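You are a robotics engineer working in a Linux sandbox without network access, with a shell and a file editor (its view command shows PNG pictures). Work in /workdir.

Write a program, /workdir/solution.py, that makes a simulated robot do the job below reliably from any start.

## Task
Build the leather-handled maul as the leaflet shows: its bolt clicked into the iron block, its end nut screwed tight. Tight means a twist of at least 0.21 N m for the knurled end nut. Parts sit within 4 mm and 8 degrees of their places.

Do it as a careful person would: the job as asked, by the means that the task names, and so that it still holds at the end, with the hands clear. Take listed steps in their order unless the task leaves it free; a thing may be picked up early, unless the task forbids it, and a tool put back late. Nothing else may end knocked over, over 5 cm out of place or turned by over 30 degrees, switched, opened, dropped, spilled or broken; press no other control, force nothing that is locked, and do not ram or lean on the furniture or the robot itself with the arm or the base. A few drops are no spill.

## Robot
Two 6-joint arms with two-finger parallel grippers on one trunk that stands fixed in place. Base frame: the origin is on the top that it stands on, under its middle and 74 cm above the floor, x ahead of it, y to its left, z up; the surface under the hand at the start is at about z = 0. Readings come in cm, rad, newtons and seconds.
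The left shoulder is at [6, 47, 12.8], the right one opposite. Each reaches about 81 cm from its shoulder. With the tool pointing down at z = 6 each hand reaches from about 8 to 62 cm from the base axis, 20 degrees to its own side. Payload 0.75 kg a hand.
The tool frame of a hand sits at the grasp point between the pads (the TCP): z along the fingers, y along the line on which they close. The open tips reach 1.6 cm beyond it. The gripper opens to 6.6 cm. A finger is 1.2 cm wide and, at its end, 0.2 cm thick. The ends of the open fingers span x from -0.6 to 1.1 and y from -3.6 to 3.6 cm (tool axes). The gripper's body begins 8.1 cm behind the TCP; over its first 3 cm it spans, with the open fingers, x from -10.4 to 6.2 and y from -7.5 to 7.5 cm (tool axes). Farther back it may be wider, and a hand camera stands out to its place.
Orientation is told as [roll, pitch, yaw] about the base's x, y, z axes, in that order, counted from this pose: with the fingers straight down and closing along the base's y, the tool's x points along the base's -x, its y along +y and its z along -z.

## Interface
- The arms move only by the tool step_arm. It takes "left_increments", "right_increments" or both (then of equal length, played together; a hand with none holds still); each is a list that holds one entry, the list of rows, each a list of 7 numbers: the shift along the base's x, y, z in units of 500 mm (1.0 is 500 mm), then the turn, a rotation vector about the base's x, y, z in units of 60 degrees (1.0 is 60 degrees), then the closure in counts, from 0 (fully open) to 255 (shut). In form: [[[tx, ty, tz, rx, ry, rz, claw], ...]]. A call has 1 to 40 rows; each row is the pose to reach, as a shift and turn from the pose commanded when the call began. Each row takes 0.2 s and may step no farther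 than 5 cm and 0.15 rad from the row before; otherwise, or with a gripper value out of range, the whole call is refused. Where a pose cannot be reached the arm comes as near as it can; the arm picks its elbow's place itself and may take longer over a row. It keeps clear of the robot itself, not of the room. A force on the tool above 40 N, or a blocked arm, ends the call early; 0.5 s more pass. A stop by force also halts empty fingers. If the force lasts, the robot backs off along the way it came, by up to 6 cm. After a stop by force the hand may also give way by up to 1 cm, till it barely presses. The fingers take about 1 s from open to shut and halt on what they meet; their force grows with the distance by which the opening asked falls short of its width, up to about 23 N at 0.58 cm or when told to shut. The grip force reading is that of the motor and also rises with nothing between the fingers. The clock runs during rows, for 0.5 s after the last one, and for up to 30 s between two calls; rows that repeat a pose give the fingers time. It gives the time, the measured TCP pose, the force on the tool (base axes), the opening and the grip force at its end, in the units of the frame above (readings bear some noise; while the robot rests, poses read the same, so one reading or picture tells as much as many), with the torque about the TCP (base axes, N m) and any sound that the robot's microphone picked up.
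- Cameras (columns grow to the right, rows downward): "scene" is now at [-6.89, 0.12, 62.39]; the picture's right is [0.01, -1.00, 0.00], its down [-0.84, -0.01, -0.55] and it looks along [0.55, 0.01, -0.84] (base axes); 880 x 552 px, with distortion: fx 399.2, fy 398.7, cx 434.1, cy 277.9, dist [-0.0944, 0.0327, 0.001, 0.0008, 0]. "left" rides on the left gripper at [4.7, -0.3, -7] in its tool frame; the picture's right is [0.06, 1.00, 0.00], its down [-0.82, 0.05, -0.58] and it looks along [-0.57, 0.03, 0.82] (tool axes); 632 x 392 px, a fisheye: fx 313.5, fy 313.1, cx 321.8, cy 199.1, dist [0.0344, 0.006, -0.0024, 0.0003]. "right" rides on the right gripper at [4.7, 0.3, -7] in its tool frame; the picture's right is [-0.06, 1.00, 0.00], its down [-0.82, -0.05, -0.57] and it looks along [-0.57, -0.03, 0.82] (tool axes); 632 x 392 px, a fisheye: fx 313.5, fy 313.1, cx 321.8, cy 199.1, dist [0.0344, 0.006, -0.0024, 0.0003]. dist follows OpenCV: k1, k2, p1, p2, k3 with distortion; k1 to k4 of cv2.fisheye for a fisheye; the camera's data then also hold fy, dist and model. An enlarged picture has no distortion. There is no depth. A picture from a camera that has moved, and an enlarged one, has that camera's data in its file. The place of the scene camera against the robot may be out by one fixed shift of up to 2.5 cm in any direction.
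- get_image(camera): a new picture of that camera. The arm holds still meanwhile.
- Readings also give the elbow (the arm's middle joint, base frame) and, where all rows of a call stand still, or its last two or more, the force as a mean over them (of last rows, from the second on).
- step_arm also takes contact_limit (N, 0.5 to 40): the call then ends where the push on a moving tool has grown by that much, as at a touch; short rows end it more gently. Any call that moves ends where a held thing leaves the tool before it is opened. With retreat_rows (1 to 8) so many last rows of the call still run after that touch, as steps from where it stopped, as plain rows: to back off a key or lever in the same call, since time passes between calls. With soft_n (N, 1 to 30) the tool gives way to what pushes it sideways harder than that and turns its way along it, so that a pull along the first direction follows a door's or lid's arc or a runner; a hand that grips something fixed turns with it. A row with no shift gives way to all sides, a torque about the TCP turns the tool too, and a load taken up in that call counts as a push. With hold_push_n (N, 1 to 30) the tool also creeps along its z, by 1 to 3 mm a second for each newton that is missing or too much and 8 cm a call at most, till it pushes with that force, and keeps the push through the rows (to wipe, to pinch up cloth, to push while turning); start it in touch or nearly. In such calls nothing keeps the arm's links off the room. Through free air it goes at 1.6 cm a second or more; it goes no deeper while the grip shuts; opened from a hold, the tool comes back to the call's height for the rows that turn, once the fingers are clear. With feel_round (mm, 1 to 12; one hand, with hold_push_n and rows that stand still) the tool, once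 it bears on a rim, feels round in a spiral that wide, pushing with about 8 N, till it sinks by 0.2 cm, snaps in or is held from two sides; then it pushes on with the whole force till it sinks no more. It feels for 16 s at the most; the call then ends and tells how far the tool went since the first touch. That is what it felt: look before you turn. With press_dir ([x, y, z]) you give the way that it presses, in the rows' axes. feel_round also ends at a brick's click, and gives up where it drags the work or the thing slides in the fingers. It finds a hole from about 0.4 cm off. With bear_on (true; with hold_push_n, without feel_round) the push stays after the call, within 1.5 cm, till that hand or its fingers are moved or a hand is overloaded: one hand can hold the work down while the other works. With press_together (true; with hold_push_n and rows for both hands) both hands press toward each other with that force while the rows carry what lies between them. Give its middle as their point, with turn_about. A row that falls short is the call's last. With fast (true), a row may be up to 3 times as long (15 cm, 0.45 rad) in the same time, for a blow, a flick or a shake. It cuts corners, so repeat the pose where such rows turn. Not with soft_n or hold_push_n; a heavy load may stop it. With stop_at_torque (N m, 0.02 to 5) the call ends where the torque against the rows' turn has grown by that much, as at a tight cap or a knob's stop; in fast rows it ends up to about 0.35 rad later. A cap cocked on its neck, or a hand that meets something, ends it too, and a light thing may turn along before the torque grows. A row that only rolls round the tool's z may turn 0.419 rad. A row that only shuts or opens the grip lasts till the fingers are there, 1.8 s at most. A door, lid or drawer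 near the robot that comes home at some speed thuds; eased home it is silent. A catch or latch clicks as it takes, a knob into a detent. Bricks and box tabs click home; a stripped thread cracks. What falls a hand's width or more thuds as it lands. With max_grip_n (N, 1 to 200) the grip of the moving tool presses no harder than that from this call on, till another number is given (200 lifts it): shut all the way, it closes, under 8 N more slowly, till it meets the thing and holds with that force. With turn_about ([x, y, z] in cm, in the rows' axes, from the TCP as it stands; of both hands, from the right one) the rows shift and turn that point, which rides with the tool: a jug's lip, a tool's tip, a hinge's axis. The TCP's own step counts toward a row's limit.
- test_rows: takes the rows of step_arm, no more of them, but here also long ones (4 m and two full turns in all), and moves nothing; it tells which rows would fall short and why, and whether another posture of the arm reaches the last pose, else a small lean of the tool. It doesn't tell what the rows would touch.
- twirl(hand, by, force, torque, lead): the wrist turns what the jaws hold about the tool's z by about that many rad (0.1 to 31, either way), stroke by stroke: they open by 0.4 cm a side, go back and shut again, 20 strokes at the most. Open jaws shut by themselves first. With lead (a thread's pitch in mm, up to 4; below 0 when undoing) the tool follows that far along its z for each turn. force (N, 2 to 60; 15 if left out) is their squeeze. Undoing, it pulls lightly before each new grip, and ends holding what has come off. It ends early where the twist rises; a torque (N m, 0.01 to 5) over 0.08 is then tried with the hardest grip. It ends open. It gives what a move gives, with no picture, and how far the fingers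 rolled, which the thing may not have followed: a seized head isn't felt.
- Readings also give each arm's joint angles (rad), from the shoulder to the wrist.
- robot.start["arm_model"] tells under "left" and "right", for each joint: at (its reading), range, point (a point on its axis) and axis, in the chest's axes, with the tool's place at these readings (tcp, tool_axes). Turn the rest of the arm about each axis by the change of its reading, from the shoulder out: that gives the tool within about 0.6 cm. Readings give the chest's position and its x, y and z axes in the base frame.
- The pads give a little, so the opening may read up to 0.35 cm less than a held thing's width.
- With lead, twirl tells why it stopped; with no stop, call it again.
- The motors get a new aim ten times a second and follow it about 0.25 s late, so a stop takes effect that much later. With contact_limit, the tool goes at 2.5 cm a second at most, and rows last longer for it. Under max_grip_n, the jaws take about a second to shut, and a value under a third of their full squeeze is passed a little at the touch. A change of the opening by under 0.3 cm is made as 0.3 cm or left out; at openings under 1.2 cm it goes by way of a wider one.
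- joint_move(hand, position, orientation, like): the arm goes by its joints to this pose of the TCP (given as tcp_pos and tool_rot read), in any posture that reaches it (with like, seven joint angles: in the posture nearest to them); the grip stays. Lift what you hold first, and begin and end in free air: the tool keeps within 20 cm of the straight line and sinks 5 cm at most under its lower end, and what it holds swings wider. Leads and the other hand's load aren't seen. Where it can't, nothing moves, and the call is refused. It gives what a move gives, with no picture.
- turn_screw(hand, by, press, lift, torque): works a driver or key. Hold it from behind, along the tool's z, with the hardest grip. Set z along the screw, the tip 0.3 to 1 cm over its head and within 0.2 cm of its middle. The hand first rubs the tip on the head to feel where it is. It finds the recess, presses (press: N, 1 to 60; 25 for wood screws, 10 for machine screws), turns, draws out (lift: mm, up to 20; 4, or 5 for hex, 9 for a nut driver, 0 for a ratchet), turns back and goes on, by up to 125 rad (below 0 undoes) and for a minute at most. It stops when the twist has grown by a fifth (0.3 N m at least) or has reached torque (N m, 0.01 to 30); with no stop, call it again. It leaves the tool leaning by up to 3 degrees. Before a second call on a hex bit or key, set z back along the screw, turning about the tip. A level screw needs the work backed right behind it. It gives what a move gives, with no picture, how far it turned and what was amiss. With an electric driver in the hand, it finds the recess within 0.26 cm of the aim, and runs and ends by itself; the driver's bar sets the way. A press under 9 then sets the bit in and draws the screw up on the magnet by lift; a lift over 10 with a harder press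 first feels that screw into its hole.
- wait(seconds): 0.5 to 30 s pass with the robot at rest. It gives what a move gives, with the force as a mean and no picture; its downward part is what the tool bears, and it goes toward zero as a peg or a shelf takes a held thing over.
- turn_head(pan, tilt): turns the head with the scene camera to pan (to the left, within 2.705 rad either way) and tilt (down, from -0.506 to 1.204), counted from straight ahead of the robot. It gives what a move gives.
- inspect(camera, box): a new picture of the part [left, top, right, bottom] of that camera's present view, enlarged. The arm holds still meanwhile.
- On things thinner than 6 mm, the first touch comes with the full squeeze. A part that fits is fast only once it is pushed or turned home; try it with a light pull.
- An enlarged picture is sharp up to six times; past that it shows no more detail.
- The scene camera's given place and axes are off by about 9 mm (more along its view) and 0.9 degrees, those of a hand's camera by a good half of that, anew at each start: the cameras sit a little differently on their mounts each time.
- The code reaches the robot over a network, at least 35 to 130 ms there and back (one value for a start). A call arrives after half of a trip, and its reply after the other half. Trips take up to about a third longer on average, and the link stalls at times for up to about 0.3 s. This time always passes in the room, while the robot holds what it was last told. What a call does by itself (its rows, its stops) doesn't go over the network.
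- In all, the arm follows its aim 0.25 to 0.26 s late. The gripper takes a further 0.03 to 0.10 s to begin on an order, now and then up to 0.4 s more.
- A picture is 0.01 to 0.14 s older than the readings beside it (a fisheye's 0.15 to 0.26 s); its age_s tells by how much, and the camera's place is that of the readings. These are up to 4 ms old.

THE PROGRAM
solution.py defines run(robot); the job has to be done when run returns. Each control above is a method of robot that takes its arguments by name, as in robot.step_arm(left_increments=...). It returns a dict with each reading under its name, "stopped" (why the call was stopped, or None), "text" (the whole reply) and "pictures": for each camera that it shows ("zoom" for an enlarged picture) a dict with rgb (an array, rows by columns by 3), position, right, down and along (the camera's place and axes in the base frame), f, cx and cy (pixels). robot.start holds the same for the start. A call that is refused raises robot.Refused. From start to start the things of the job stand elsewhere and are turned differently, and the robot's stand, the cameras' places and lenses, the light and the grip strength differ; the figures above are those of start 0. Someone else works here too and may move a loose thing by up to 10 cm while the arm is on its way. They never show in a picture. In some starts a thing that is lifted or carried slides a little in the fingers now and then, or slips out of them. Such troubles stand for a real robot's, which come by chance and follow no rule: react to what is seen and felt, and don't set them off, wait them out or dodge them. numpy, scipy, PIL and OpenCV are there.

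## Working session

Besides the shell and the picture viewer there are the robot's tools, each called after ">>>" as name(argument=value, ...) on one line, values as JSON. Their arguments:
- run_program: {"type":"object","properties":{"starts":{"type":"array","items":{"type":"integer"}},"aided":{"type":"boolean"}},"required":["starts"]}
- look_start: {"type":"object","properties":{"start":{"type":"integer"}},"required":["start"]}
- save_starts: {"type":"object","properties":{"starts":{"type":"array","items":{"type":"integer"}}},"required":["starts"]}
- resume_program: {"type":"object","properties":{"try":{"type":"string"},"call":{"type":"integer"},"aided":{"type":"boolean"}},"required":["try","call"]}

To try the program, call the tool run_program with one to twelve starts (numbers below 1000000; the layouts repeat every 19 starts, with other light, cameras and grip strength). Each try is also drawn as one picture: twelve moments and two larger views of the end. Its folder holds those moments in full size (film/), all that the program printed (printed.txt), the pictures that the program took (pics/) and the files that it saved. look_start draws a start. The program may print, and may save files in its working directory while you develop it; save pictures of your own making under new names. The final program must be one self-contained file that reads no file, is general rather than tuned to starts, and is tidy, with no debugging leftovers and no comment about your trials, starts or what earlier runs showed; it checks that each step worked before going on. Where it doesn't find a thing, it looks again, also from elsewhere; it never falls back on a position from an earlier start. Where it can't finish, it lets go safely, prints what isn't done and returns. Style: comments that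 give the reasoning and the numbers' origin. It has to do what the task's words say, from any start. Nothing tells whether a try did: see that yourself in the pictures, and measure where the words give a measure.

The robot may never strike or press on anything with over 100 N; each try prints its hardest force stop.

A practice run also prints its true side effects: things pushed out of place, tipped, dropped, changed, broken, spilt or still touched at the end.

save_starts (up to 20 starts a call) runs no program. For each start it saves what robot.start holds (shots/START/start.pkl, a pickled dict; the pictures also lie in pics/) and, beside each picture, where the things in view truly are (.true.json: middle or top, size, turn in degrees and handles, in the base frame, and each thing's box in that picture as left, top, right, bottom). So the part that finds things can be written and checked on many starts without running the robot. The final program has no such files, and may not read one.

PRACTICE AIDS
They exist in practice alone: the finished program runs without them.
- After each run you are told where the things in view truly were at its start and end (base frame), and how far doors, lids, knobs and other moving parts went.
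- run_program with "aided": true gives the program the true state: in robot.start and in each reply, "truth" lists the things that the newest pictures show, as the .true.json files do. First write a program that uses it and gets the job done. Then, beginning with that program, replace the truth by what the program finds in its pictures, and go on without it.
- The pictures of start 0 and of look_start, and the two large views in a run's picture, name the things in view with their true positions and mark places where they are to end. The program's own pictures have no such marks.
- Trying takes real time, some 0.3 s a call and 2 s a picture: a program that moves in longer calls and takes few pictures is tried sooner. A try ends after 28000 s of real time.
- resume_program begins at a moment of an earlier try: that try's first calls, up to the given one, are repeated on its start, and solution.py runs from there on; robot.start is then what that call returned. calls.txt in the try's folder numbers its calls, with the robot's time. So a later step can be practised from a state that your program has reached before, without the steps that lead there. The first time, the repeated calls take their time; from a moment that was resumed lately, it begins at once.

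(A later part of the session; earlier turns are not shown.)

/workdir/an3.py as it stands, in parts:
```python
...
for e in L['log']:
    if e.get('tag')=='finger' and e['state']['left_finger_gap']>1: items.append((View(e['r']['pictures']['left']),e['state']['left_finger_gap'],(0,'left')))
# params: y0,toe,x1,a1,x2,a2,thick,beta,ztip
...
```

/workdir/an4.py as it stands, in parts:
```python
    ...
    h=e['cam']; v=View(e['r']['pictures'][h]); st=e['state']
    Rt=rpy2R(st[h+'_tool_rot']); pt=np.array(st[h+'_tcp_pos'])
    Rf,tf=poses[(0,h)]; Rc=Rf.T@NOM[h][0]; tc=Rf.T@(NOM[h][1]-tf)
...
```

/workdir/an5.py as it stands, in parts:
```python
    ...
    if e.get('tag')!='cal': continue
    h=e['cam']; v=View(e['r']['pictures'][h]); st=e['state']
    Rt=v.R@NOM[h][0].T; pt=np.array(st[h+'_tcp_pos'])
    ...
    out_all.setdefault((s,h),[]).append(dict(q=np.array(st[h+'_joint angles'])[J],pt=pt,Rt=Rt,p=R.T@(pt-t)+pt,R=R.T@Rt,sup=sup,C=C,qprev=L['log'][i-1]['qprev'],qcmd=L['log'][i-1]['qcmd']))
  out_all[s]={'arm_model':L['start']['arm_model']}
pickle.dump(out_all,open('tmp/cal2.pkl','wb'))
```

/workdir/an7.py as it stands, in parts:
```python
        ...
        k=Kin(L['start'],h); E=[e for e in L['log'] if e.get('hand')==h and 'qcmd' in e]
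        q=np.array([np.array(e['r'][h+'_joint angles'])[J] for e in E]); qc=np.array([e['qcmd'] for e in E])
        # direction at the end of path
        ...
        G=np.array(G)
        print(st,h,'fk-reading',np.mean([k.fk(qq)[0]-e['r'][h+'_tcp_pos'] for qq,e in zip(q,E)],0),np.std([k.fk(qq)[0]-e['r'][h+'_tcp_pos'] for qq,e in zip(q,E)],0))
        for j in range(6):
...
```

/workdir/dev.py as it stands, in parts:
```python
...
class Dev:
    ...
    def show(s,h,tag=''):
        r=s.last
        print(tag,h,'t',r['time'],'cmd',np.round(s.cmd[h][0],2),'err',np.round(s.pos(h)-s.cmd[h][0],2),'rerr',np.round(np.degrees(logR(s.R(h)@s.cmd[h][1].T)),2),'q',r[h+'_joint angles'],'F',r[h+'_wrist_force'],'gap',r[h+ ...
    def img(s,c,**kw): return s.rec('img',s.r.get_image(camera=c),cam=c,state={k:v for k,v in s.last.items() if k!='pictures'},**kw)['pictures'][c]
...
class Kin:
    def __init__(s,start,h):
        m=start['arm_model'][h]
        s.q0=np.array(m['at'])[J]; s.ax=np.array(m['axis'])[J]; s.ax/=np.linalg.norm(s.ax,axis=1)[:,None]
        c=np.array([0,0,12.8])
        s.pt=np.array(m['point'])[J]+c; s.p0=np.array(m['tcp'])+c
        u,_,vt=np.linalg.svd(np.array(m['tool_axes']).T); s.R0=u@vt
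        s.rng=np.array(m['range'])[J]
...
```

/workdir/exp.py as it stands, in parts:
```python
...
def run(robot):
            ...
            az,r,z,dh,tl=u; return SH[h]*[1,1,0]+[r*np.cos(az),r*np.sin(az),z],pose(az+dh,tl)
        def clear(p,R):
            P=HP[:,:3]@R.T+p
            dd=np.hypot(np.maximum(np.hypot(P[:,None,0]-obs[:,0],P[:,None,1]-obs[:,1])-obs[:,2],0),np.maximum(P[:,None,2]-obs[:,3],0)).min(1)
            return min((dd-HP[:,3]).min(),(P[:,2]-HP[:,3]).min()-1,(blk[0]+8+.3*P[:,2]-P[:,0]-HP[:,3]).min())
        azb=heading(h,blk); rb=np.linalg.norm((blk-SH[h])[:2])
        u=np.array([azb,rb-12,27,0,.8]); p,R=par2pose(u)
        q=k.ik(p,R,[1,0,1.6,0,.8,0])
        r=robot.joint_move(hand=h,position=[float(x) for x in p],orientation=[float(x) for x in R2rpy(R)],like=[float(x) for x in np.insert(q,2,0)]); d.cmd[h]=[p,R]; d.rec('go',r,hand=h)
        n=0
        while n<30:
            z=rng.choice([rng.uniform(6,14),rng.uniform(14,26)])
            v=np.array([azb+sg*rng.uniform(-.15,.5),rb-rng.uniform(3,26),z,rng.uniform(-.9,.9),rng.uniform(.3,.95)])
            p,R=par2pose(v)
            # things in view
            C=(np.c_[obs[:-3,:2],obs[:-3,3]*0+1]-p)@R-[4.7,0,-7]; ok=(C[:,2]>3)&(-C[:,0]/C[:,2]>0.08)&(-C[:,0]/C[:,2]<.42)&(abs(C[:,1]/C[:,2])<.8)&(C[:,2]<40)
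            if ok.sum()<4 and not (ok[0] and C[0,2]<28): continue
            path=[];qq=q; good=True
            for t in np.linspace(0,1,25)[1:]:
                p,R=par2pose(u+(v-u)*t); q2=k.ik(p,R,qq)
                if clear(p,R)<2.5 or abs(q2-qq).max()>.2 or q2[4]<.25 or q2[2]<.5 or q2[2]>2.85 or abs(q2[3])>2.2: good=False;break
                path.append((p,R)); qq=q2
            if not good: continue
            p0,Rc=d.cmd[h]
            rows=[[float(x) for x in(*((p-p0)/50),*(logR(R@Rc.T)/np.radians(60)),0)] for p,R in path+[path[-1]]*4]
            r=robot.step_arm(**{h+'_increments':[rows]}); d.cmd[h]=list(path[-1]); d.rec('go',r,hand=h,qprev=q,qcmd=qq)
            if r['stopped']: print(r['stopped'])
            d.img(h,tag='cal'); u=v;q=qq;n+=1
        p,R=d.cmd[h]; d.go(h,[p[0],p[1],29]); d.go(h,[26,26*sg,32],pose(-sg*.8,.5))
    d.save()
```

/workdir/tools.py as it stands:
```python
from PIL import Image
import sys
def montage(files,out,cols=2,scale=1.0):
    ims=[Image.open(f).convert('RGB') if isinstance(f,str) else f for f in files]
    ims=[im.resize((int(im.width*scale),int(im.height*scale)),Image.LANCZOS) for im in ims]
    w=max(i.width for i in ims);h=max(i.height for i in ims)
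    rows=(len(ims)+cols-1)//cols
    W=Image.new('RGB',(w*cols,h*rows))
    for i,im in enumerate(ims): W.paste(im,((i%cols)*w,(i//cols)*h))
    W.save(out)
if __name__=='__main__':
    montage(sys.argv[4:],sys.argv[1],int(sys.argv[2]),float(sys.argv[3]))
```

```bash
mkdir -p /workdir/src && cd /workdir && cat > src/10_geometry.py <<'E'
import cv2
import numpy as np
from scipy.spatial import ConvexHull
from scipy.spatial.transform import Rotation

# ------------------------------------------------------------------ geometry
# Lengths are in cm, angles in rad; a pose is a 4 x 4 matrix.

UP = np.array([0.0, 0.0, 1.0])
FINGERS_DOWN = np.diag([-1.0, 1.0, -1.0])  # tool axes at roll = pitch = yaw = 0


def unit(v):
    return np.asarray(v, float) / np.linalg.norm(v, axis=-1, keepdims=True)


def rotation(vector):
    return cv2.Rodrigues(np.array(vector, float))[0]


def rotation_vector(matrix):
    return Rotation.from_matrix(matrix).as_rotvec()


def wrap(angle, period=2 * np.pi):
    return (angle + period / 2) % period - period / 2


def frame(place=(0, 0, 0), axes=np.eye(3)):
    u, _, vt = np.linalg.svd(axes)  # readings are rounded: make the axes square
    pose = np.eye(4)
    pose[:3, :3], pose[:3, 3] = u @ vt, place
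    return pose


def apply(pose, points):
    return np.asarray(points, float) @ pose[:3, :3].T + pose[:3, 3]


def moved(pose, shift=(0, 0, 0), turn=(0, 0, 0), about=None):
    """The pose turned about a point (its own origin if none), then shifted."""
    about = pose[:3, 3] if about is None else about
    spin = rotation(turn)
    return frame(about + spin @ (pose[:3, 3] - about) + shift, spin @ pose[:3, :3])


def difference(start, end):
    """The shift and the turn, six numbers, that take one pose to another."""
    return np.r_[end[:3, 3] - start[:3, 3], rotation_vector(end[:3, :3] @ start[:3, :3].T)]


def hand_axes(heading, tilt):
    """Jaws level; the fingers lean by `tilt` from straight down toward `heading`."""
    return rotation(heading * UP) @ rotation([0, -tilt, 0]) @ FINGERS_DOWN


def yaw_of(pose):
    return np.arctan2(pose[1, 0] - pose[0, 1], pose[0, 0] + pose[1, 1])


def lean_of(pose):
    return np.arccos(np.clip(pose[2, 2], -1, 1))


def hidden_by(solids, eye, points):
    """Which points lie in or behind any of the convex solids (corner points, margin)."""
    hidden = np.zeros(len(points), bool)
    for corners, margin in solids:
        planes = ConvexHull(corners).equations
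        at_eye = planes[:, :3] @ eye + planes[:, 3] - margin
        slope = (points - eye) @ planes[:, :3].T
        crossing = -at_eye / np.where(np.abs(slope) < 1e-9, 1e-9, slope)
        enter = np.where(slope < 0, crossing, 0).max(1)
        leave = np.where(slope >= 0, crossing, 1).min(1)
        hidden |= np.maximum(enter, 0) < np.minimum(leave, 1)
    return hidden


E
cat > src/20_shapes.py <<'E'
# -------------------------------------------------------------------- shapes
# A shape gives its visible edges, as points and tangents in its own frame,
# for an eye in that frame and a spacing of the points.


class Turned:
    """A turned shape about z; the profile (r, z) runs anticlockwise round its section."""

    def __init__(self, profile, grooves=()):
        self.profile = np.array(profile, float)
        self.grooves = grooves
        self.radius = self.profile[:, 0].max()
        self.bottom, self.height = self.profile[:, 1].min(), self.profile[:, 1].max()

    def corners(self):
        around = np.linspace(0, 2 * np.pi, 20, endpoint=False)
        return np.array([(r * np.cos(a), r * np.sin(a), z) for r, z in self.profile for a in around])

    def edges(self, eye, step):
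        sides = np.diff(self.profile, axis=0)
        normals = unit(np.c_[sides[:, 1], -sides[:, 0]])
        distance, bearing = np.hypot(eye[0], eye[1]), np.arctan2(eye[1], eye[0])
        circles = [(self.radius, z, [(1, 0)]) for z in self.grooves]
        for k in range(1, len(self.profile) - 1):
            r, z = self.profile[k]
            upper = z > (self.bottom + self.height) / 2
            in_bore = normals[k - 1:k + 1, 0].min() < -0.1
            if not in_bore or (eye[2] > self.height if upper else eye[2] < self.bottom):
                circles.append((r, z, normals[k - 1:k + 1]))
        points, tangents = [np.empty((0, 3))], [np.empty((0, 3))]
        for r, z, faces in circles:  # a circle shows where one of its two faces does
            count = max(16, int(2 * np.pi * r / step))
            a = (np.arange(count) + 0.5) * 2 * np.pi / count
            a = a[np.any([out * (distance * np.cos(a) - r) + up * (eye[2] - z) > 0
                          for out, up in faces], axis=0)] + bearing
            points.append(np.c_[r * np.cos(a), r * np.sin(a), np.full(len(a), z)])
            tangents.append(np.c_[-np.sin(a), np.cos(a), 0 * a])
        for (r, z), side, (out, up) in zip(self.profile, sides, normals):  # flanks, where the sight grazes
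            count = int(np.hypot(*side) / step)
            grazing = (r - up * (eye[2] - z) / max(out, 1e-6)) / max(distance, 1e-6)
            if out > 0.3 and count >= 2 and abs(grazing) < 1:
                along = (r, z) + np.outer((np.arange(count) + 0.5) / count, side)
                for a in bearing + np.arccos(grazing) * np.array([1, -1]):
                    section = np.array([[np.cos(a), np.sin(a), 0], UP])
                    points.append(along @ section)
                    tangents.append(np.tile(unit(side) @ section, (count, 1)))
        return np.vstack(points), np.vstack(tangents)


class Lines:
    """Straight edges that always show."""

    def __init__(self, segments):
        self.segments = np.array(segments, float)

    def edges(self, eye, step):
        points, tangents = [], []
        for a, b in self.segments:
            count = max(2, int(np.linalg.norm(b - a) / step))
            points.append(a + np.outer((np.arange(count) + 1) / (count + 1), b - a))
            tangents.append(np.tile(unit(b - a), (count, 1)))
        return np.vstack(points), np.vstack(tangents)


class Group:
    """Shapes in one frame; a turned one hides the edges of those listed before it."""

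    def __init__(self, *shapes):
        self.shapes = shapes

    def edges(self, eye, step):
        points, tangents = np.empty((0, 3)), np.empty((0, 3))
        for shape in self.shapes:
            if isinstance(shape, Turned):
                shown = ~hidden_by([(shape.corners(), -0.01)], eye, points)
                points, tangents = points[shown], tangents[shown]
            new = shape.edges(eye, step)
            points, tangents = np.vstack([points, new[0]]), np.vstack([tangents, new[1]])
        return points, tangents


def bored(outside, bore=0.53, grooves=()):
    """A turned part with a through hole, whose mouths are chamfered by 0.6 mm."""
    top = outside[-1][1]
    return Turned([(bore, 0.07), (bore, 0.06), (bore + 0.06, 0), *outside,
                   (bore + 0.06, top), (bore, top - 0.06), (bore, top - 0.07)], grooves)


def tube(radius, height, chamfer, **options):
    return bored([(radius - chamfer, 0), (radius, chamfer),
                  (radius, height - chamfer), (radius - chamfer, height)], **options)


def hexagon(flats, z):
    """A hexagon with a corner on x."""
    corners = [(flats / 3 ** 0.5 * np.cos(a), flats / 3 ** 0.5 * np.sin(a), z)
               for a in np.arange(7) * np.pi / 3]
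    return Lines(list(zip(corners, corners[1:])))


E
cat > src/30_vision.py <<'E'
# -------------------------------------------------------------------- vision


def camera_pose(picture):
    return frame(picture['position'], np.array([picture['right'], picture['down'], picture['along']]).T)


class View:
    """A picture with its lens, taken from `pose` (the pose it came with, if none)."""

    def __init__(self, picture, pose=None):
        self.rgb = np.asarray(picture['rgb'])
        self.focal = np.array([picture['f'], picture.get('fy', picture['f'])])
        self.centre = np.array([picture['cx'], picture['cy']])
        self.lens = picture.get('model')
        self.distortion = np.array(picture.get('dist', []), float)
        self.pose = camera_pose(picture) if pose is None else pose
        self.smoothed = {}

    @property
    def eye(self):
        return self.pose[:3, 3]

    def project(self, points):
        local = (np.asarray(points, float) - self.eye) @ self.pose[:3, :3]
        if self.lens == 'fisheye':
            off_axis = np.maximum(np.hypot(local[..., 0], local[..., 1]), 1e-9)
            angle = np.arctan2(off_axis, local[..., 2])
            bent = angle * np.polyval([*self.distortion[::-1], 1], angle ** 2)
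            flat = local[..., :2] * (bent / off_axis)[..., None]
        else:
            flat = local[..., :2] / np.maximum(local[..., 2:], 1e-3)
            if len(self.distortion):
                k1, k2, p1, p2, k3 = self.distortion
                x, y = flat[..., 0], flat[..., 1]
                r2 = np.minimum(x * x + y * y, 4.0)  # the polynomial holds only within the picture
                gain = np.polyval([k3, k2, k1, 1], r2)
                flat = np.stack([x * gain + 2 * p1 * x * y + p2 * (r2 + 2 * x * x),
                                 y * gain + 2 * p2 * x * y + p1 * (r2 + 2 * y * y)], -1)
        return flat * self.focal + self.centre

    def inside(self, pixels, margin=3):
        size = np.array(self.rgb.shape[1::-1])
        return ((pixels > margin) & (pixels < size - 1 - margin)).all(-1)

    def smooth(self, blur):
        """The blurred logarithm of the picture: an edge is as strong in shade as in light."""
        if blur not in self.smoothed:
            self.smoothed[blur] = cv2.GaussianBlur(np.log(self.rgb.astype(np.float32) + 25), (0, 0), blur)
        return self.smoothed[blur]


def sample(image, pixels):
    """The image at an array of pixel places (rows, columns, 2)."""
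    return cv2.remap(image, np.asarray(pixels, np.float32), None, cv2.INTER_LINEAR,
                     borderMode=cv2.BORDER_REPLICATE)


EDGE_STEP = 0.12  # a step in log brightness that counts as half an edge; well above the grain


class Outline:
    """The edges of a shape as a view should show them, a point every few pixels."""

    def __init__(self, view, shape, pose, spacing, solids=()):
        eye = apply(np.linalg.inv(pose), view.eye)
        points, tangents = shape.edges(eye, spacing * np.linalg.norm(eye) / view.focal[0])
        points, tangents = apply(pose, points), tangents @ pose[:3, :3].T
        shown = view.inside(view.project(points)) & ~hidden_by(solids, view.eye, points)
        self.view, self.points = view, points[shown]
        self.pixels = view.project(self.points)
        self.along = unit(view.project(self.points + 1e-3 * tangents[shown]) - self.pixels + 1e-12)
        self.across = self.along[:, ::-1] * (1, -1)

    def sensitivity(self, about):
        """Pixels that each point moves across its edge for a shift and a turn of the shape."""
        shift = np.stack([((self.view.project(self.points + 1e-3 * axis) - self.pixels) * self.across).sum(1)
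                          for axis in np.eye(3)], 1) / 1e-3
        return np.c_[shift, np.cross(self.points - about, shift)]

    def edges_near(self, reach):
        """Offsets (pixels) and strengths (0 to 1) of the picture's edges across each point."""
        blur = 1.0 if reach < 6 else 1.5
        half = int(np.ceil(2 * reach / blur)) + 2
        offsets = np.arange(-half, half + 1) * blur / 2
        line = self.pixels[:, None] + offsets[:, None] * self.across[:, None]
        values = sum(sample(self.view.smooth(blur), line + k * blur * self.along[:, None])
                     for k in (-1.5, 0, 1.5)) / 3
        slope = 2.5 * np.linalg.norm(values[:, 2:] - values[:, :-2], axis=2)  # 2.5: a step's peak = its height
        before, here, after = slope[:, :-2], slope[:, 1:-1], slope[:, 2:]
        vertex = np.clip(0.5 * (before - after) / np.minimum(before - 2 * here + after, -1e-9), -0.5, 0.5)
        peak = (here > before) & (here >= after)
        return offsets[2:-2] + vertex * blur / 2, peak * here ** 2 / (here ** 2 + EDGE_STEP ** 2)


def edge_tensor(view, blur):
    """Squares and product of the picture's slopes along its rows and columns."""
    gx, gy = (cv2.Sobel(view.smooth(blur), cv2.CV_32F, *order, scale=2.5 * blur / 8) for order in ((1, 0), (0, 1)))
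    return np.dstack([(gx * gx).sum(2), (gx * gy).sum(2), (gy * gy).sum(2)])


def agreement(tensor, across):
    """0 to 1: how clearly there is an edge, and one that runs the expected way."""
    right = (tensor[..., 0] * across[..., 0] ** 2 + 2 * tensor[..., 1] * across[..., 0] * across[..., 1]
             + tensor[..., 2] * across[..., 1] ** 2)
    wrong = tensor[..., 0] + tensor[..., 2] - right
    return right / (right + 6 * wrong + EDGE_STEP ** 2)


def search(view, shape, pose, reach, depths=(0.0,), solids=()):
    """The pose shifted across the sight by up to `reach`, and along it, to match the picture best."""
    outline = Outline(view, shape, pose, 9, solids)
    if len(outline.points) < 8:
        return pose
    middle = outline.points.mean(0)
    sight = middle - view.eye
    right = unit(np.cross(view.pose[:3, 1], sight))
    plane = np.array([right, np.cross(unit(sight), right)])
    pixel = np.linalg.norm(sight) / view.focal[0]
    blur = max(2.0, round(reach / pixel / 40, 1))  # a wide search goes in coarser steps
    steps = np.arange(-reach, reach + 1e-6, 0.9 * blur * pixel)
    grid = np.stack(np.meshgrid(steps, steps), -1).reshape(-1, 2)
    grid = grid[np.hypot(*grid.T) <= reach]
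    tensor, best = edge_tensor(view, blur), (-1, None)
    thin = slice(None, None, len(outline.points) // 150 + 1)
    for depth in depths:
        shifts = grid @ plane * (1 + depth / np.linalg.norm(sight)) + depth * unit(sight)
        pixels = view.project(outline.points[thin] + shifts[:, None])
        score = (agreement(sample(tensor, pixels), outline.across[thin]) * view.inside(pixels)).mean(1)
        if score.max() > best[0]:
            best = score.max(), shifts[score.argmax()]
    return moved(pose, best[1])


class Fit:
    """The pose at which a shape's edges lie on the picture's.

    `slack` is how far the given pose may be out (a shift and a turn: six
    numbers, or a covariance). `support` is the share of the edges that the
    picture bears out, `covariance` what remains uncertain.
    """

    def __init__(self, view, shape, pose, slack, solids=(), reaches=(8, 4, 2.5)):
        prior = np.linalg.inv(np.diag(np.square(slack)) if np.ndim(slack) == 1 else slack)
        self.pose, self.support, self.covariance = pose, 0.0, np.linalg.inv(prior)
        for reach in reaches:
            outline = Outline(view, shape, self.pose, 4, solids)
            if len(outline.points) < 8:
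                self.support = 0.0
                return
            offsets, strengths = outline.edges_near(reach)
            sensitivity = outline.sensitivity(self.pose[:3, 3])
            pull, step = prior @ difference(self.pose, pose), np.zeros(6)
            for width in np.repeat([reach / 2.5, reach / 3.5], 4):
                # Each point leans on the edges near it; one with none near counts for nothing.
                weights = strengths * np.exp(-0.5 * ((offsets - (sensitivity @ step)[:, None]) / width) ** 2)
                total = weights.sum(1)
                target = (weights * offsets).sum(1) / (total + 1e-9)
                weighted = sensitivity.T * total / (total + 0.25) / (6 * width ** 2)  # 6: neighbours err together
                information = weighted @ sensitivity + prior
                step = np.linalg.solve(information, weighted @ target + pull)
            left = offsets - (sensitivity @ step)[:, None]
            self.support = (strengths * np.exp(-0.5 * (left / max(width, 1.0)) ** 2)).max(1).mean()
            self.pose, self.covariance = moved(self.pose, step[:3], step[3:]), np.linalg.inv(information)


E
cat > src/40_arm.py <<'E'
# ---------------------------------------------------------------------- arms

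JOINTS = [0, 1, 3, 4, 5, 6]  # the third of the seven readings is no joint
FULL_OPENING = 6.6
# Friction leaves each joint this far behind its command (rad), as read after moves both ways.
FRICTION_LAG = np.array([2.5, 12.0, 8.5, 2.5, 2.5, 3.0]) * 1e-3
FINGER_END = np.array([0.4, 0.0, 1.575])  # midway between the fingertips, tool axes
TIP_CORNER = np.array([0.887, 0.0, 1.575])  # the tips' corner on the camera's side: the lowest of a leaning hand


def finger_corner(opening, side, back, camera_side, outer):
    """A point on a finger's long edge, `back` from its tip; the tapers are measured in pictures."""
    x = TIP_CORNER[0] + 0.204 * back if camera_side else -0.088 - 0.362 * back
    y = opening / 2 + (0.205 + 0.42 * back if outer else 0.1 * back)
    return x, side * y, TIP_CORNER[2] - back


def finger_corners(opening, side, backs):
    return np.array([finger_corner(opening, side, back, camera_side, outer)
                     for back in backs for camera_side in (0, 1) for outer in (0, 1)])


def finger_edges(opening):
    """The three edges of each finger that the hand's camera sees against the room."""
    ends = (((0, 0, 0), (4.5, 0, 0)), ((0, 0, 0), (0, 1, 0)), ((0, 1, 1), (4, 1, 1)))
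    return Lines([[finger_corner(opening, side, *end) for end in pair] for side in (1, -1) for pair in ends])


def hand_balls(opening):
    """Balls (x, y, z, radius) that fill the hand: fingers, rail, camera, housing and wrist."""
    fingers = np.vstack([finger_corners(opening, side, (0, 1.5, 3, 5, 7)) for side in (1, -1)])
    rail = [(x, y, -8.5, 1.7) for x in (-1.2, 1.2) for y in (-6.2, -3.1, 0, 3.1, 6.2)]
    body = [(4.95, 0, -8.3, 1.35), (-9.2, 0, -10.9, 3.0), (-4.5, 0, -10.5, 2.0),
            (0, 0, -13, 3.2), (0, 0, -17, 3.2), (0, 0, -20, 3.8)]
    return np.vstack([np.c_[fingers, np.zeros(len(fingers))], rail, body])


class Arm:
    """One arm: where its hand truly is, and how to bring it somewhere.

    The joint readings are off by constant angles, `offsets`; poses given to
    or by an arm are true ones, joint angles are those that it reads.
    """

    def __init__(self, robot, side, arms):
        self.robot, self.side, self.arms = robot, side, arms
        start = robot.start
        model = start['arm_model'][side]
        chest = frame(start['chest position'], np.array(start['chest axes']).T)
        self.axes = unit(np.array(model['axis'])[JOINTS]) @ chest[:3, :3].T
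        self.points = apply(chest, np.array(model['point'])[JOINTS])
        self.shoulder = self.points[1]
        self.twists = np.zeros((6, 4, 4))
        self.twists[:, :3, :3] = [np.cross(np.eye(3), axis) for axis in self.axes]
        self.twists[:, :3, 3] = np.cross(self.points, self.axes)
        self.home = np.array(model['at'])[JOINTS]
        self.home_pose = chest @ frame(model['tcp'], np.array(model['tool_axes']).T)
        self.limits = np.array(model['range'])[JOINTS].T + [[0.12], [-0.12]]
        self.offsets = np.zeros(6)
        self.read(start)
        self.command = self.joints.copy()
        self.bias = np.zeros(6)  # where the joints rest against their command, friction apart
        self.claw = 0.0
        self.load = np.empty((0, 4))  # balls that fill what the hand holds, tool axes
        self.wide = View(start['pictures'][side])
        read_axes = Rotation.from_euler('xyz', start[side + '_tool_rot']).as_matrix() @ FINGERS_DOWN
        self.mount = np.linalg.inv(frame(start[side + '_tcp_pos'], read_axes)) @ self.wide.pose

    def read(self, reply):
        self.joints = np.array(reply[self.side + '_joint angles'])[JOINTS]
        self.opening = reply[self.side + '_finger_gap']
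        self.force = np.array(reply[self.side + '_wrist_force'])
        self.torque = np.array(reply[self.side + '_ft_torque'])

    # -- kinematics

    def links(self, angles):
        """How each link has moved from its home pose, for one or many sets of true angles."""
        change = (angles - self.home)[..., None, None]
        links = np.eye(4) + np.sin(change) * self.twists + (1 - np.cos(change)) * (self.twists @ self.twists)
        for j in range(1, 6):
            links[..., j, :, :] = links[..., j - 1, :, :] @ links[..., j, :, :]
        return links

    def pose_at(self, joints):
        return self.links(joints + self.offsets)[..., 5, :, :] @ self.home_pose

    @property
    def pose(self):
        return self.pose_at(self.joints)

    def jacobian(self, joints, point):
        links = self.links(joints + self.offsets)
        axes = np.einsum('jab,jb->ja', links[:, :3, :3], self.axes)
        points = np.einsum('jab,jb->ja', links[:, :3, :3], self.points) + links[:, :3, 3]
        return np.vstack([np.cross(axes, point - points).T, axes.T])

    def bearing(self, place):
        return np.arctan2(place[1] - self.shoulder[1], place[0] - self.shoulder[0])

    def solve(self, pose, near=None):
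        """Joint readings for a pose, or None. The wrist always bends the same way, and never
        by under 0.2 rad: when it is straight, a small move swings two joints round."""
        joints = np.array(self.home if near is None else near, float)
        weight = np.array([1, 1, 1, 20, 20, 20.0])  # a turn counts by the hand's length
        for _ in range(80):
            here = self.pose_at(joints)
            error = weight * difference(here, pose)
            if np.abs(error).max() < 2e-3:
                break
            jacobian = weight[:, None] * self.jacobian(joints, here[:3, 3])
            step = np.linalg.solve(jacobian.T @ jacobian + 0.3 * np.eye(6), jacobian.T @ error)
            joints += step * min(1, 0.4 / np.abs(step).max())
        else:
            return None
        if joints[4] < 0:
            joints[3:] = (joints + self.offsets)[3:] * (1, -1, 1) + (np.pi, 0, np.pi) - self.offsets[3:]
        joints = wrap(joints)
        inside = (joints > self.limits[0]).all() and (joints < self.limits[1]).all()
        return joints if inside and joints[4] > 0.2 and joints[2] < 2.8 else None

    def line(self, end, start=None, about=None):
        """Joint readings along a straight move of the TCP, or of a point that rides with it."""
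        path = [self.joints if start is None else start]
        begin = self.pose_at(path[0])
        about = begin[:3, 3] if about is None else about
        turn = difference(begin, end)[3:]
        shift = apply(end @ np.linalg.inv(begin), about) - about
        count = int(max(np.linalg.norm(shift) / 1.5, np.linalg.norm(turn) / 0.06)) + 1
        for share in np.arange(1, count + 1) / count:
            joints = self.solve(moved(begin, share * shift, share * turn, about), path[-1])
            if joints is None or np.abs(joints - path[-1]).max() > 0.5:
                return None
            path.append(joints)
        return np.array(path)

    def balls(self, joints, opening=None):
        """Balls that fill the forearm, the hand and its load, for many sets of joint readings."""
        links = self.links(np.atleast_2d(joints) + self.offsets)
        forearm = np.linspace(self.points[2], self.points[4], 7)[:-1]
        hand = np.vstack([hand_balls(self.opening if opening is None else opening), self.load])
        groups = (links[:, 2], forearm), (links[:, 5], apply(self.home_pose, hand[:, :3]))
        centres = np.concatenate([np.einsum('nab,kb->nka', link[:, :3, :3], points) + link[:, None, :3, 3]
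                                  for link, points in groups], 1)
        return centres, np.r_[np.full(len(forearm), 4.0), hand[:, 3]]

    def fingers(self, margin):
        """The fingers as solids that hide things from a camera."""
        return [(apply(self.pose, finger_corners(self.opening, side, (0, 7))), margin) for side in (1, -1)]

    # -- motion

    def follow(self, path, speed=3.0, opening=None, touching=False, **options):
        """Runs along joint readings at `speed` cm a row, easing in and out; gives the reply.

        Each joint is commanded its friction lag beyond where it is to go, so
        that it gets there. What then remains is taken as the arm's sag, unless
        the hand is `touching` something.
        """
        if opening is not None:
            self.claw = float(np.clip(255 * (1 - opening / FULL_OPENING), 0, 255))
        poses = self.pose_at(path)
        steps = np.array([difference(a, b) for a, b in zip(poses, poses[1:])])
        # A row's limits are 5 cm and 0.15 rad; 1.3 is the peak speed of the easing over the mean.
        cost = np.max([np.linalg.norm(steps[:, :3], axis=1) / speed, np.linalg.norm(steps[:, 3:], axis=1) / 0.11,
                       np.abs(np.diff(path, axis=0)).max(1) / 0.16], axis=0)
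        marks = np.r_[0, np.cumsum(cost + 1e-9)]
        time = np.linspace(0, 1, int(1.3 * marks[-1]) + 2)[1:]
        eased = (time - 0.3 * np.sin(2 * np.pi * time) / (2 * np.pi)) * marks[-1]
        aims = np.array([np.interp(eased, marks, column) for column in path.T]).T
        place, way, commands = self.joints, np.zeros(6), [self.command]
        for aim in aims:
            moves = np.abs(aim - place) > 3e-4
            way, place = np.where(moves, np.sign(aim - place), way), np.where(moves, aim, place)
            kept = np.clip(commands[-1], place - self.bias - FRICTION_LAG, place - self.bias + FRICTION_LAG)
            commands.append(np.where(moves, place - self.bias + way * FRICTION_LAG, kept))
        commands = commands[1:] + commands[-1:] * 2  # two rows at rest, for the arm to arrive
        for first in range(0, len(commands), 40):
            reply = self.send(commands[first:first + 40], **options)
            if reply['stopped']:
                return reply
        if not touching:
            rest = self.joints - self.command
            self.bias = np.where(way != 0, rest + way * FRICTION_LAG,
                                 np.clip(self.bias, rest - FRICTION_LAG, rest + FRICTION_LAG))
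        return reply

    def send(self, commands, **options):
        poses = self.pose_at(np.array([self.command, *commands]) - self.offsets)  # as the robot reckons them
        units = np.repeat([50.0, np.radians(60)], 3)
        rows = [[*map(float, difference(poses[0], pose) / units), self.claw] for pose in poses[1:]]
        reply = self.robot.step_arm(**{self.side + '_increments': [rows]}, **options)
        self.command = commands[-1]
        self.note(reply, resting=bool(reply['stopped']))
        return reply

    def note(self, reply, resting):
        """Takes a reply's readings. A call that stopped leaves the command about where the arm rests."""
        for arm in self.arms.values():
            arm.read(reply)
        if resting:
            self.command = self.joints - self.bias

    def grip(self, opening):
        self.claw = float(np.clip(255 * (1 - opening / FULL_OPENING), 0, 255))
        return self.send([self.command] * 2)

    # -- the hand's camera

    def look(self, points, margin):
        """An enlarged view of the points and `margin` cm around them; None if they are out of sight."""
        self.wide.pose = self.pose @ self.mount
        pixels = self.wide.project(points)
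        size = np.array(self.wide.rgb.shape[1::-1])
        if not self.wide.inside(pixels.mean(0), -20):
            return None
        pad = margin * self.wide.focal[0] / np.linalg.norm(np.mean(points, 0) - self.wide.eye)
        low, high = np.maximum(pixels.min(0) - pad, 0), np.minimum(pixels.max(0) + pad, size)
        half = np.clip((high - low).max() / 2, size[0] / 12, size[1] / 2 - 1)  # sharp up to six times
        middle = np.clip((low + high) / 2, half, size - half)
        box = [int(v) for v in (*(middle - half), *(middle + half))]
        return View(self.robot.inspect(camera=self.side, box=box)['pictures']['zoom'], self.wide.pose)

    def find_mount(self, picture):
        """Places the camera on the hand by the fingers in its picture; tells whether they were found."""
        view, shape = View(picture, self.mount), finger_edges(self.opening)
        pose = search(view, shape, np.eye(4), 1.3, np.linspace(-0.9, 0.9, 7))
        fit = Fit(view, shape, pose, [0.4] * 3 + [0.008] * 3, reaches=(10, 6, 4, 2.5))
        if fit.support > 0.6:
            self.mount = np.linalg.inv(fit.pose) @ self.mount
        return fit.support > 0.6


E
cat > t_mount.py <<'E'
import pickle,time,glob
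exec(''.join(open(f).read() for f in sorted(glob.glob('src/[1-4]*.py'))))
np.set_printoptions(precision=2,suppress=True,linewidth=200)
class R: pass
NOM,poses,par=pickle.load(open('tmp/mount.pkl','rb'))
for s in range(19):
    r=R(); r.start=pickle.load(open(f'shots/{s}/start.pkl','rb'))
    for h in('left','right'):
        a=Arm(r,h,{}); m0=a.mount.copy(); t=time.time(); ok=a.find_mount(r.start['pictures'][h])
        Rr,tt=poses[(s,h)]; old=np.linalg.inv(frame(tt,Rr))@frame(NOM[h][1],NOM[h][0])
        d=difference(m0,a.mount); print(s,h,ok,d[:3],np.degrees(d[3:]),'vs old',difference(old,a.mount)[:3],'%.1f'%(time.time()-t), (a.pose[:3,3]-r.start[h+'_tcp_pos'])) if s<4 or not ok or abs(difference(old,a.mount)[:3]).max()>.1 else 0
E
python3 t_mount.py
```

```text
0 left True [-0.47 -0.21  0.37] [-0.5  -0.24 -0.05] vs old [-0.   -0.01  0.01] 0.2 [0.01 0.01 0.01]
0 right True [ 0.16  0.01 -0.15] [ 0.05 -0.1   0.33] vs old [-0.01  0.02  0.  ] 0.2 [ 0.01 -0.02  0.05]
1 left True [-0.11 -0.24  0.42] [-0.51  0.25  0.38] vs old [-0.01 -0.    0.  ] 0.2 [0.02 0.   0.03]
1 right True [ 0.42 -0.22  0.26] [ 0.08 -0.28  0.11] vs old [-0.    0.01  0.01] 0.2 [ 0.07 -0.01 -0.01]
2 left True [-0.3   0.18  0.62] [0.13 0.41 0.32] vs old [-0.02  0.    0.01] 0.2 [ 0.   -0.03 -0.07]
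2 right True [-0.03  0.03  0.15] [ 0.2   0.05 -0.27] vs old [-0.02 -0.01  0.02] 0.2 [ 0.05 -0.02 -0.  ]
3 left True [-0.03  0.    0.48] [-0.14  0.21 -0.3 ] vs old [-0.02 -0.02  0.01] 0.2 [-0.02 -0.03  0.01]
3 right True [0.03 0.14 0.38] [-0.15  0.18 -0.4 ] vs old [-0.01 -0.03  0.02] 0.2 [ 0.01  0.   -0.02]
11 left True [-0.64  0.18  1.17] [-0.18 -0.35  0.07] vs old [-0.22  0.31  0.82] 0.2 [0.04 0.05 0.02]
18 left False [0. 0. 0.] [0. 0. 0.] vs old [ 0.65 -0.18 -0.23] 0.2 [ 0.05  0.02 -0.02]
```

```bash
cd /workdir && cat > lib.py <<'E'
import pickle,time,glob,json,sys
from PIL import Image
import tools
exec(compile(''.join(open(f).read() for f in sorted(glob.glob('/workdir/src/[1-8]*.py'))),'solution_src','exec'))
np.set_printoptions(precision=2,suppress=True,linewidth=200)
def draw(view,shape,pose,img=None,col=(0,255,0),solids=(),spacing=5):
    img=view.rgb.copy() if img is None else img
    for p in Outline(view,shape,pose,spacing,solids).pixels:
        x,y=int(round(p[0])),int(round(p[1])); img[y,x]=col; img[y,x+1]=col; img[y+1,x]=col
    return img
def show(ims,cols=2,scale=1,out='tmp/a.png'):
    tools.montage([Image.fromarray(i) if isinstance(i,np.ndarray) else i for i in ims],out,cols,scale)
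def loadpic(f):
    j=json.load(open(f[:-4]+'.json')); j['rgb']=np.array(Image.open(f).convert('RGB')); return j
class Fake: pass
E
cat > t_mount.py <<'E'
from lib import *
S=[];ims=[]
for s in range(19):
    r=Fake(); r.start=pickle.load(open(f'shots/{s}/start.pkl','rb'))
    for h in('left','right'):
        a=Arm(r,h,{}); view, shape = View(r.start['pictures'][h], a.mount), finger_edges(a.opening)
        pose = search(view, shape, np.eye(4), 1.3, np.linspace(-0.9, 0.9, 7))
        fit = Fit(view, shape, pose, [0.4] * 3 + [0.008] * 3, reaches=(10, 6, 4, 2.5)); S.append(fit.support)
        if fit.support<.8: ims.append(draw(view,shape,fit.pose,draw(view,shape,pose,col=(255,0,0)))); print(s,h,pose[:3,3],fit.pose[:3,3])
print(np.array(S)); show(ims)
print(open('runs/006_start0/pics/050_zoom.json').read())
E
python3 t_mount.py
```

```text
18 left [ 0.67  0.91 -0.67] [ 0.71  0.8  -0.76]
[0.95 0.96 0.96 0.97 0.94 0.97 0.96 0.98 0.94 0.94 0.97 0.98 0.93 0.97 0.98 0.98 0.95 0.9  0.97 0.92 0.96 0.96 0.98 0.98 0.98 0.96 0.98 0.98 0.97 0.97 0.95 0.96 0.98 0.98 0.94 0.96 0.54 0.98]
{"position": [16.21, 37.82, 9.28], "right": [0.6306, 0.7743, -0.0541], "down": [0.1607, -0.062, 0.9851], "along": [0.7593, -0.6298, -0.1635], "f": 749.2, "cx": 295.1, "cy": 661.8, "age_s": 0.261}
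```

View /workdir/tmp/a.png

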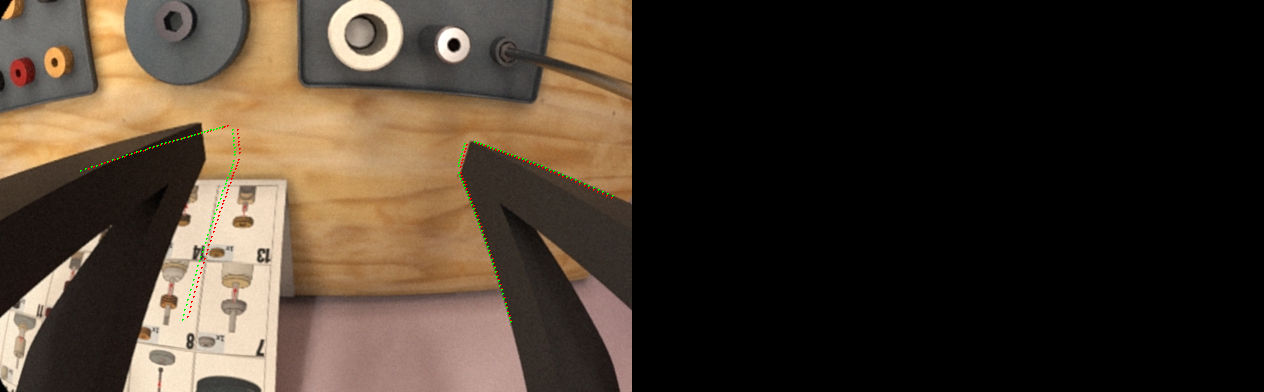

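```bash
cd /workdir && python3 - <<'E'
import re
s=open('src/30_vision.py').read()
a=s.index('def search('); b=s.index('class Fit:')
s=s[:a]+'''def search(view, shape, pose, reach, depth=0.0, solids=(), count=3):
    """The few best matches for the pose, shifted by up to `reach` across the sight and `depth` along it."""
    outline = Outline(view, shape, pose, 9, solids)
    if len(outline.points) < 8:
        return [pose]
    sight = outline.points.mean(0) - view.eye
    distance = np.linalg.norm(sight)
    right = unit(np.cross(view.pose[:3, 1], sight))
    plane = np.array([right, np.cross(sight, right) / distance])
    pixel = distance / view.focal[0]
    blur = max(2.0, round(reach / pixel / 30, 1))  # a wide search goes in coarser steps
    steps = np.arange(-reach, reach + 1e-6, 0.9 * blur * pixel)
    grid = np.stack(np.meshgrid(steps, steps), -1).reshape(-1, 2)
    grid = grid[np.hypot(*grid.T) <= reach] @ plane
    spread = np.sqrt(outline.pixels.var(0).sum())
    layers = min(6, int(depth / distance * spread / blur))  # from one to the next the outline grows by the blur
    tensor, thin = edge_tensor(view, blur), slice(None, None, len(outline.points) // 100 + 1)
    shifts, scores = [], []
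    for farther in np.arange(-layers, layers + 1) * depth / max(layers, 1):
        shifts.append(grid + (grid + sight) * farther / distance)
        pixels = view.project(outline.points[thin] + shifts[-1][:, None])
        scores.append((agreement(sample(tensor, pixels), outline.across[thin]) * view.inside(pixels)).mean(1))
    shifts, scores, across = np.vstack(shifts), np.concatenate(scores), np.tile(grid, (len(scores), 1))
    poses, best = [], scores.max()
    while len(poses) < count and scores.max() > 0.6 * best:
        poses.append(moved(pose, shifts[scores.argmax()]))
        scores[np.linalg.norm(across - across[scores.argmax()], axis=1) < 3 * blur * pixel] = -1
    return poses or [pose]


'''+s[b:]+'''def find(view, shape, pose, slack, reach, depth=0.0, solids=(), reaches=(8, 4, 2.5)):
    """The best fit from a search round the pose."""
    return max((Fit(view, shape, start, slack, solids, reaches)
                for start in search(view, shape, pose, reach, depth, solids)), key=lambda fit: fit.support)


'''
open('src/30_vision.py','w').write(s)
s=open('src/40_arm.py').read()
a=s.index("        view, shape = View(picture, self.mount)"); b=s.index("        if fit.support > 0.6")
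s=s[:a]+'''        fit = find(View(picture, self.mount), finger_edges(self.opening), np.eye(4),
                   [0.4] * 3 + [0.008] * 3, reach=1.4, depth=1.2, reaches=(10, 6, 4, 2.5))
'''+s[b:].replace('0.6','0.7')
open('src/40_arm.py','w').write(s)
E
cat > t_mount.py <<'E'
from lib import *
S=[];t=time.time()
for s in range(19):
    r=Fake(); r.start=pickle.load(open(f'shots/{s}/start.pkl','rb'))
    for h in('left','right'):
        a=Arm(r,h,{}); S.append(find(View(r.start['pictures'][h], a.mount), finger_edges(a.opening), np.eye(4),[0.4] * 3 + [0.008] * 3, reach=1.4, depth=1.2, reaches=(10, 6, 4, 2.5)).support)
print(np.array(S),time.time()-t)
# cup and socket dimensions
p=loadpic('runs/006_start0/pics/050_zoom.png'); v=View(p)
plate=tube(2.6,.9,.1)
f=find(v,plate,frame([26.5,29.3,.4]),[1,1,1,.07,.07,1e-3],2.5,1.5); print(f.support,f.pose[:3,3],f.pose[:3,2])
up=f.pose[:3,2]; base=moved(f.pose,f.pose[:3,:3]@[9.5,-.1,0])
best=[]
for ro in (1.25,1.3,1.35,1.4,1.45):
  for h in (1.0,1.1,1.2,1.3,1.4):
    cup=Turned([(0,0),(ro,0),(ro,h),(ro-.3,h),(ro-.3,h-.01)])
    g=find(v,cup,base,[.1,.1,.1,.005,.005,1e-3],1.0); best.append((round(g.support,2),ro,h,g))
best.sort(key=lambda x:-x[0]); print([b[:3] for b in best[:6]])
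p=loadpic('runs/006_start0/pics/069_zoom.png'); v2=View(p)
IRON=Group(Turned([(0,0),(6.2,0),(6.2,1.7),(5.9,2),(0,2)]),Turned([(0,2),(1.8,2),(1.8,3.5),(0,3.5)]))
f=find(v2,IRON,frame([37.7,-1.3,0]),[1,1,1,.07,.07,1e-3],2.5,1.5); print(f.support,f.pose[:3,3],f.pose[:3,2])
for af in (1.7,1.74,1.78,1.82,1.86):
    g=max((Fit(v2,hexagon(af,3.5),f.pose@frame(axes=rotation([0,0,y])),[.03,.03,.03,.003,.003,.1]) for y in np.arange(6)*np.pi/18),key=lambda f:f.support); print(af,g.support,np.degrees(yaw_of(g.pose)))
E
python3 t_mount.py
```

```text
[0.95 0.96 0.97 0.97 0.95 0.97 0.96 0.98 0.94 0.95 0.97 0.98 0.93 0.98 0.98 0.98 0.95 0.9  0.97 0.91 0.96 0.96 0.98 0.98 0.98 0.96 0.98 0.98 0.97 0.97 0.95 0.96 0.98 0.98 0.94 0.96 0.63 0.98] 13.1477370262146
0.8261890626776767 [26.22 29.87  1.01] [0.   0.05 1.  ]
[(np.float64(0.55), 1.4, 1.3), (np.float64(0.5), 1.45, 1.3), (np.float64(0.48), 1.35, 1.3), (np.float64(0.43), 1.4, 1.4), (np.float64(0.42), 1.3, 1.3), (np.float64(0.41), 1.25, 1.4)]
0.3159308160320426 [37.61 -0.44  1.22] [0.   0.03 1.  ]
1.7 0.19787557842271664 49.09725210815034
1.74 0.2078553065642603 50.601896754803775
1.78 0.23058717669182777 0.05141922310431168
1.82 0.24228223607336266 -0.6634930688184413
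1.86 0.24718581959973798 -0.7248811751522529
```

```bash
cd /workdir && cat > t_mount.py <<'E'
from lib import *
r=Fake(); r.start=pickle.load(open(f'shots/18/start.pkl','rb')); a=Arm(r,'left',{}); v=View(r.start['pictures']['left'], a.mount); sh=finger_edges(6.6)
im=v.rgb.copy()
for p,c in zip(search(v,sh,np.eye(4),1.4,1.2),[(255,0,0),(0,255,0),(0,0,255)]):
    f=Fit(v,sh,p,[0.4] * 3 + [0.008] * 3,reaches=(10, 6, 4, 2.5)); print(p[:3,3],f.pose[:3,3],f.support); draw(v,sh,f.pose,im,c)
NOM,poses,par=pickle.load(open('tmp/mount.pkl','rb')); print(poses[18,'left'])
v2=View(loadpic('runs/006_start0/pics/069_zoom.png')); im2=v2.rgb.copy()
IRON=Group(Turned([(0,0),(6.2,0),(6.2,1.7),(5.9,2),(0,2)]),Turned([(0,2),(1.8,2),(1.8,3.5),(0,3.5)]))
for p,c in zip(search(v2,IRON,frame([37.7,-1.3,0]),2.5,1.5),[(255,0,0),(0,255,0),(0,0,255)]):
    f=Fit(v2,IRON,p,[1,1,1,.07,.07,1e-3],reaches=(24,12,6,3)); print(p[:3,3],f.pose[:3,3],f.support); draw(v2,IRON,f.pose,im2,c)
show([im,im2],2,.9)
E
python3 t_mount.py
```

```text
[ 0.89  0.02 -0.85] [ 0.93  0.07 -1.04] 0.6327531290174839
[ 0.8   0.78 -0.93] [ 0.75  0.75 -0.87] 0.5402731188497105
[ 0.66  0.96 -0.55] [ 0.7   0.8  -0.74] 0.5390774081747918
(array([[ 1.  , -0.  , -0.01],
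       [ 0.  ,  1.  ,  0.  ],
       [ 0.01, -0.  ,  1.  ]]), array([ 0.56, -0.18, -0.28]))
[37.51 -0.24  1.28] [37.68 -0.73  1.  ] 0.6421732884991693
[37.87 -0.5   0.8 ] [37.68 -0.73  1.  ] 0.6420136803501156
[37.73 -0.08  1.26] [37.68 -0.73  1.  ] 0.6427194440070697
```

View /workdir/tmp/a.png

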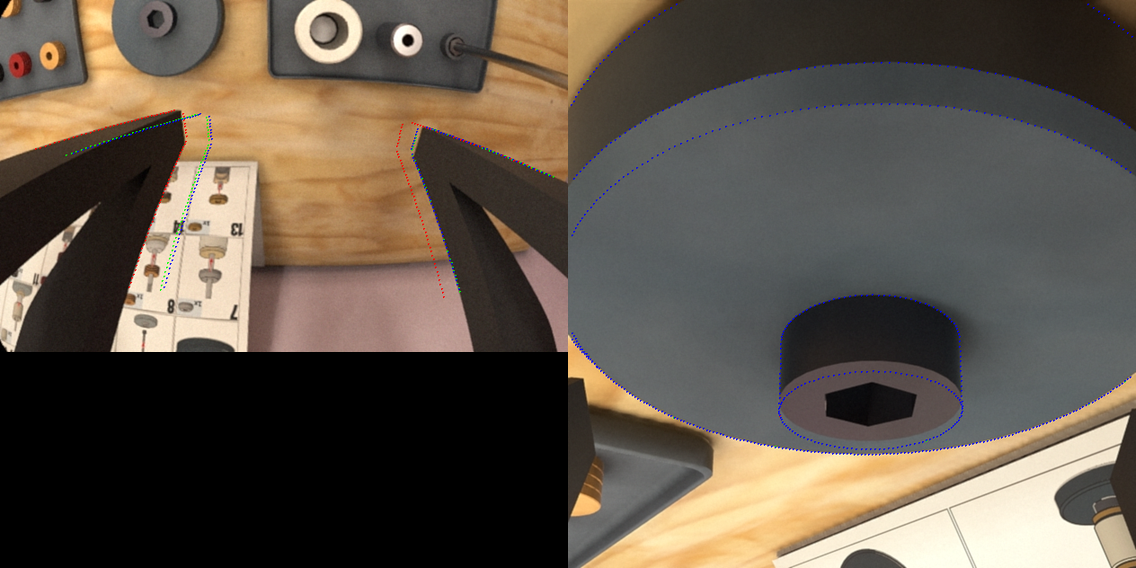

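```bash
cd /workdir && sed -i 's/layers = min(6,/layers = min(10,/' src/30_vision.py && sed -i 's/reach=1.4, depth=1.2,/reach=1.4, depth=2.5,/' src/40_arm.py && cat > t_mount.py <<'E'
from lib import *
r=Fake(); r.start=pickle.load(open(f'shots/18/start.pkl','rb')); a=Arm(r,'left',{}); m=a.mount; print(a.find_mount(r.start['pictures']['left']),difference(m,a.mount))
for fn in ('069','119'):
  v2=View(loadpic(f'runs/006_start0/pics/{fn}_zoom.png'))
  def iron(h,rb=1.8,H=2.0): return Group(Turned([(0,0),(6.2,0),(6.2,H-.3),(5.9,H),(0,H)]),Turned([(0,H),(rb,H),(rb,h),(0,h)]))
  f0=find(v2,iron(3.4),frame([37.7,-1.3,0]),[1,1,1,.07,.07,1e-3],2.5,1.5,reaches=(24,12,6,3))
  res=[]
  for h in np.arange(3.2,3.7,.05):
    for rb in (1.75,1.8,1.85):
      for H in (1.9,2.0,2.1,2.2):
        f=Fit(v2,iron(h,rb,H),f0.pose,[1,1,1,.07,.07,1e-3]); res.append((round(float(f.support),3),round(float(h),2),rb,H,f))
  res.sort(key=lambda x:-x[0]); print([x[:4] for x in res[:5]]); f=res[0][-1]; h=res[0][1]
  for af in (1.7,1.74,1.78,1.82,1.86):
    g=max((Fit(v2,hexagon(af,h),f.pose@frame(axes=rotation([0,0,y])),[.03,.03,.03,.003,.003,.1]) for y in np.arange(6)*np.pi/18),key=lambda f:f.support); print(af,g.support.round(2),np.degrees(yaw_of(g.pose)).round(1),end=' | ')
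  print()
E
python3 t_mount.py
```

```text
True [-1.24 -0.34  1.8   0.    0.01 -0.01]
[(0.795, 3.3, 1.8, 2.0), (0.773, 3.4, 1.8, 2.1), (0.751, 3.2, 1.8, 1.9), (0.671, 3.35, 1.8, 2.0), (0.667, 3.25, 1.8, 2.0)]
1.7 0.78 5.4 | 1.74 0.97 5.7 | 1.78 0.9 6.3 | 1.82 0.69 9.0 | 1.86 0.48 5.6 | 
[(0.817, 3.3, 1.8, 2.0), (0.811, 3.5, 1.8, 2.2), (0.806, 3.4, 1.8, 2.1), (0.792, 3.2, 1.8, 1.9), (0.691, 3.25, 1.8, 2.0)]
1.7 0.69 4.4 | 1.74 0.94 2.8 | 1.78 0.94 2.8 | 1.82 0.65 59.0 | 1.86 0.44 12.0 | 
```

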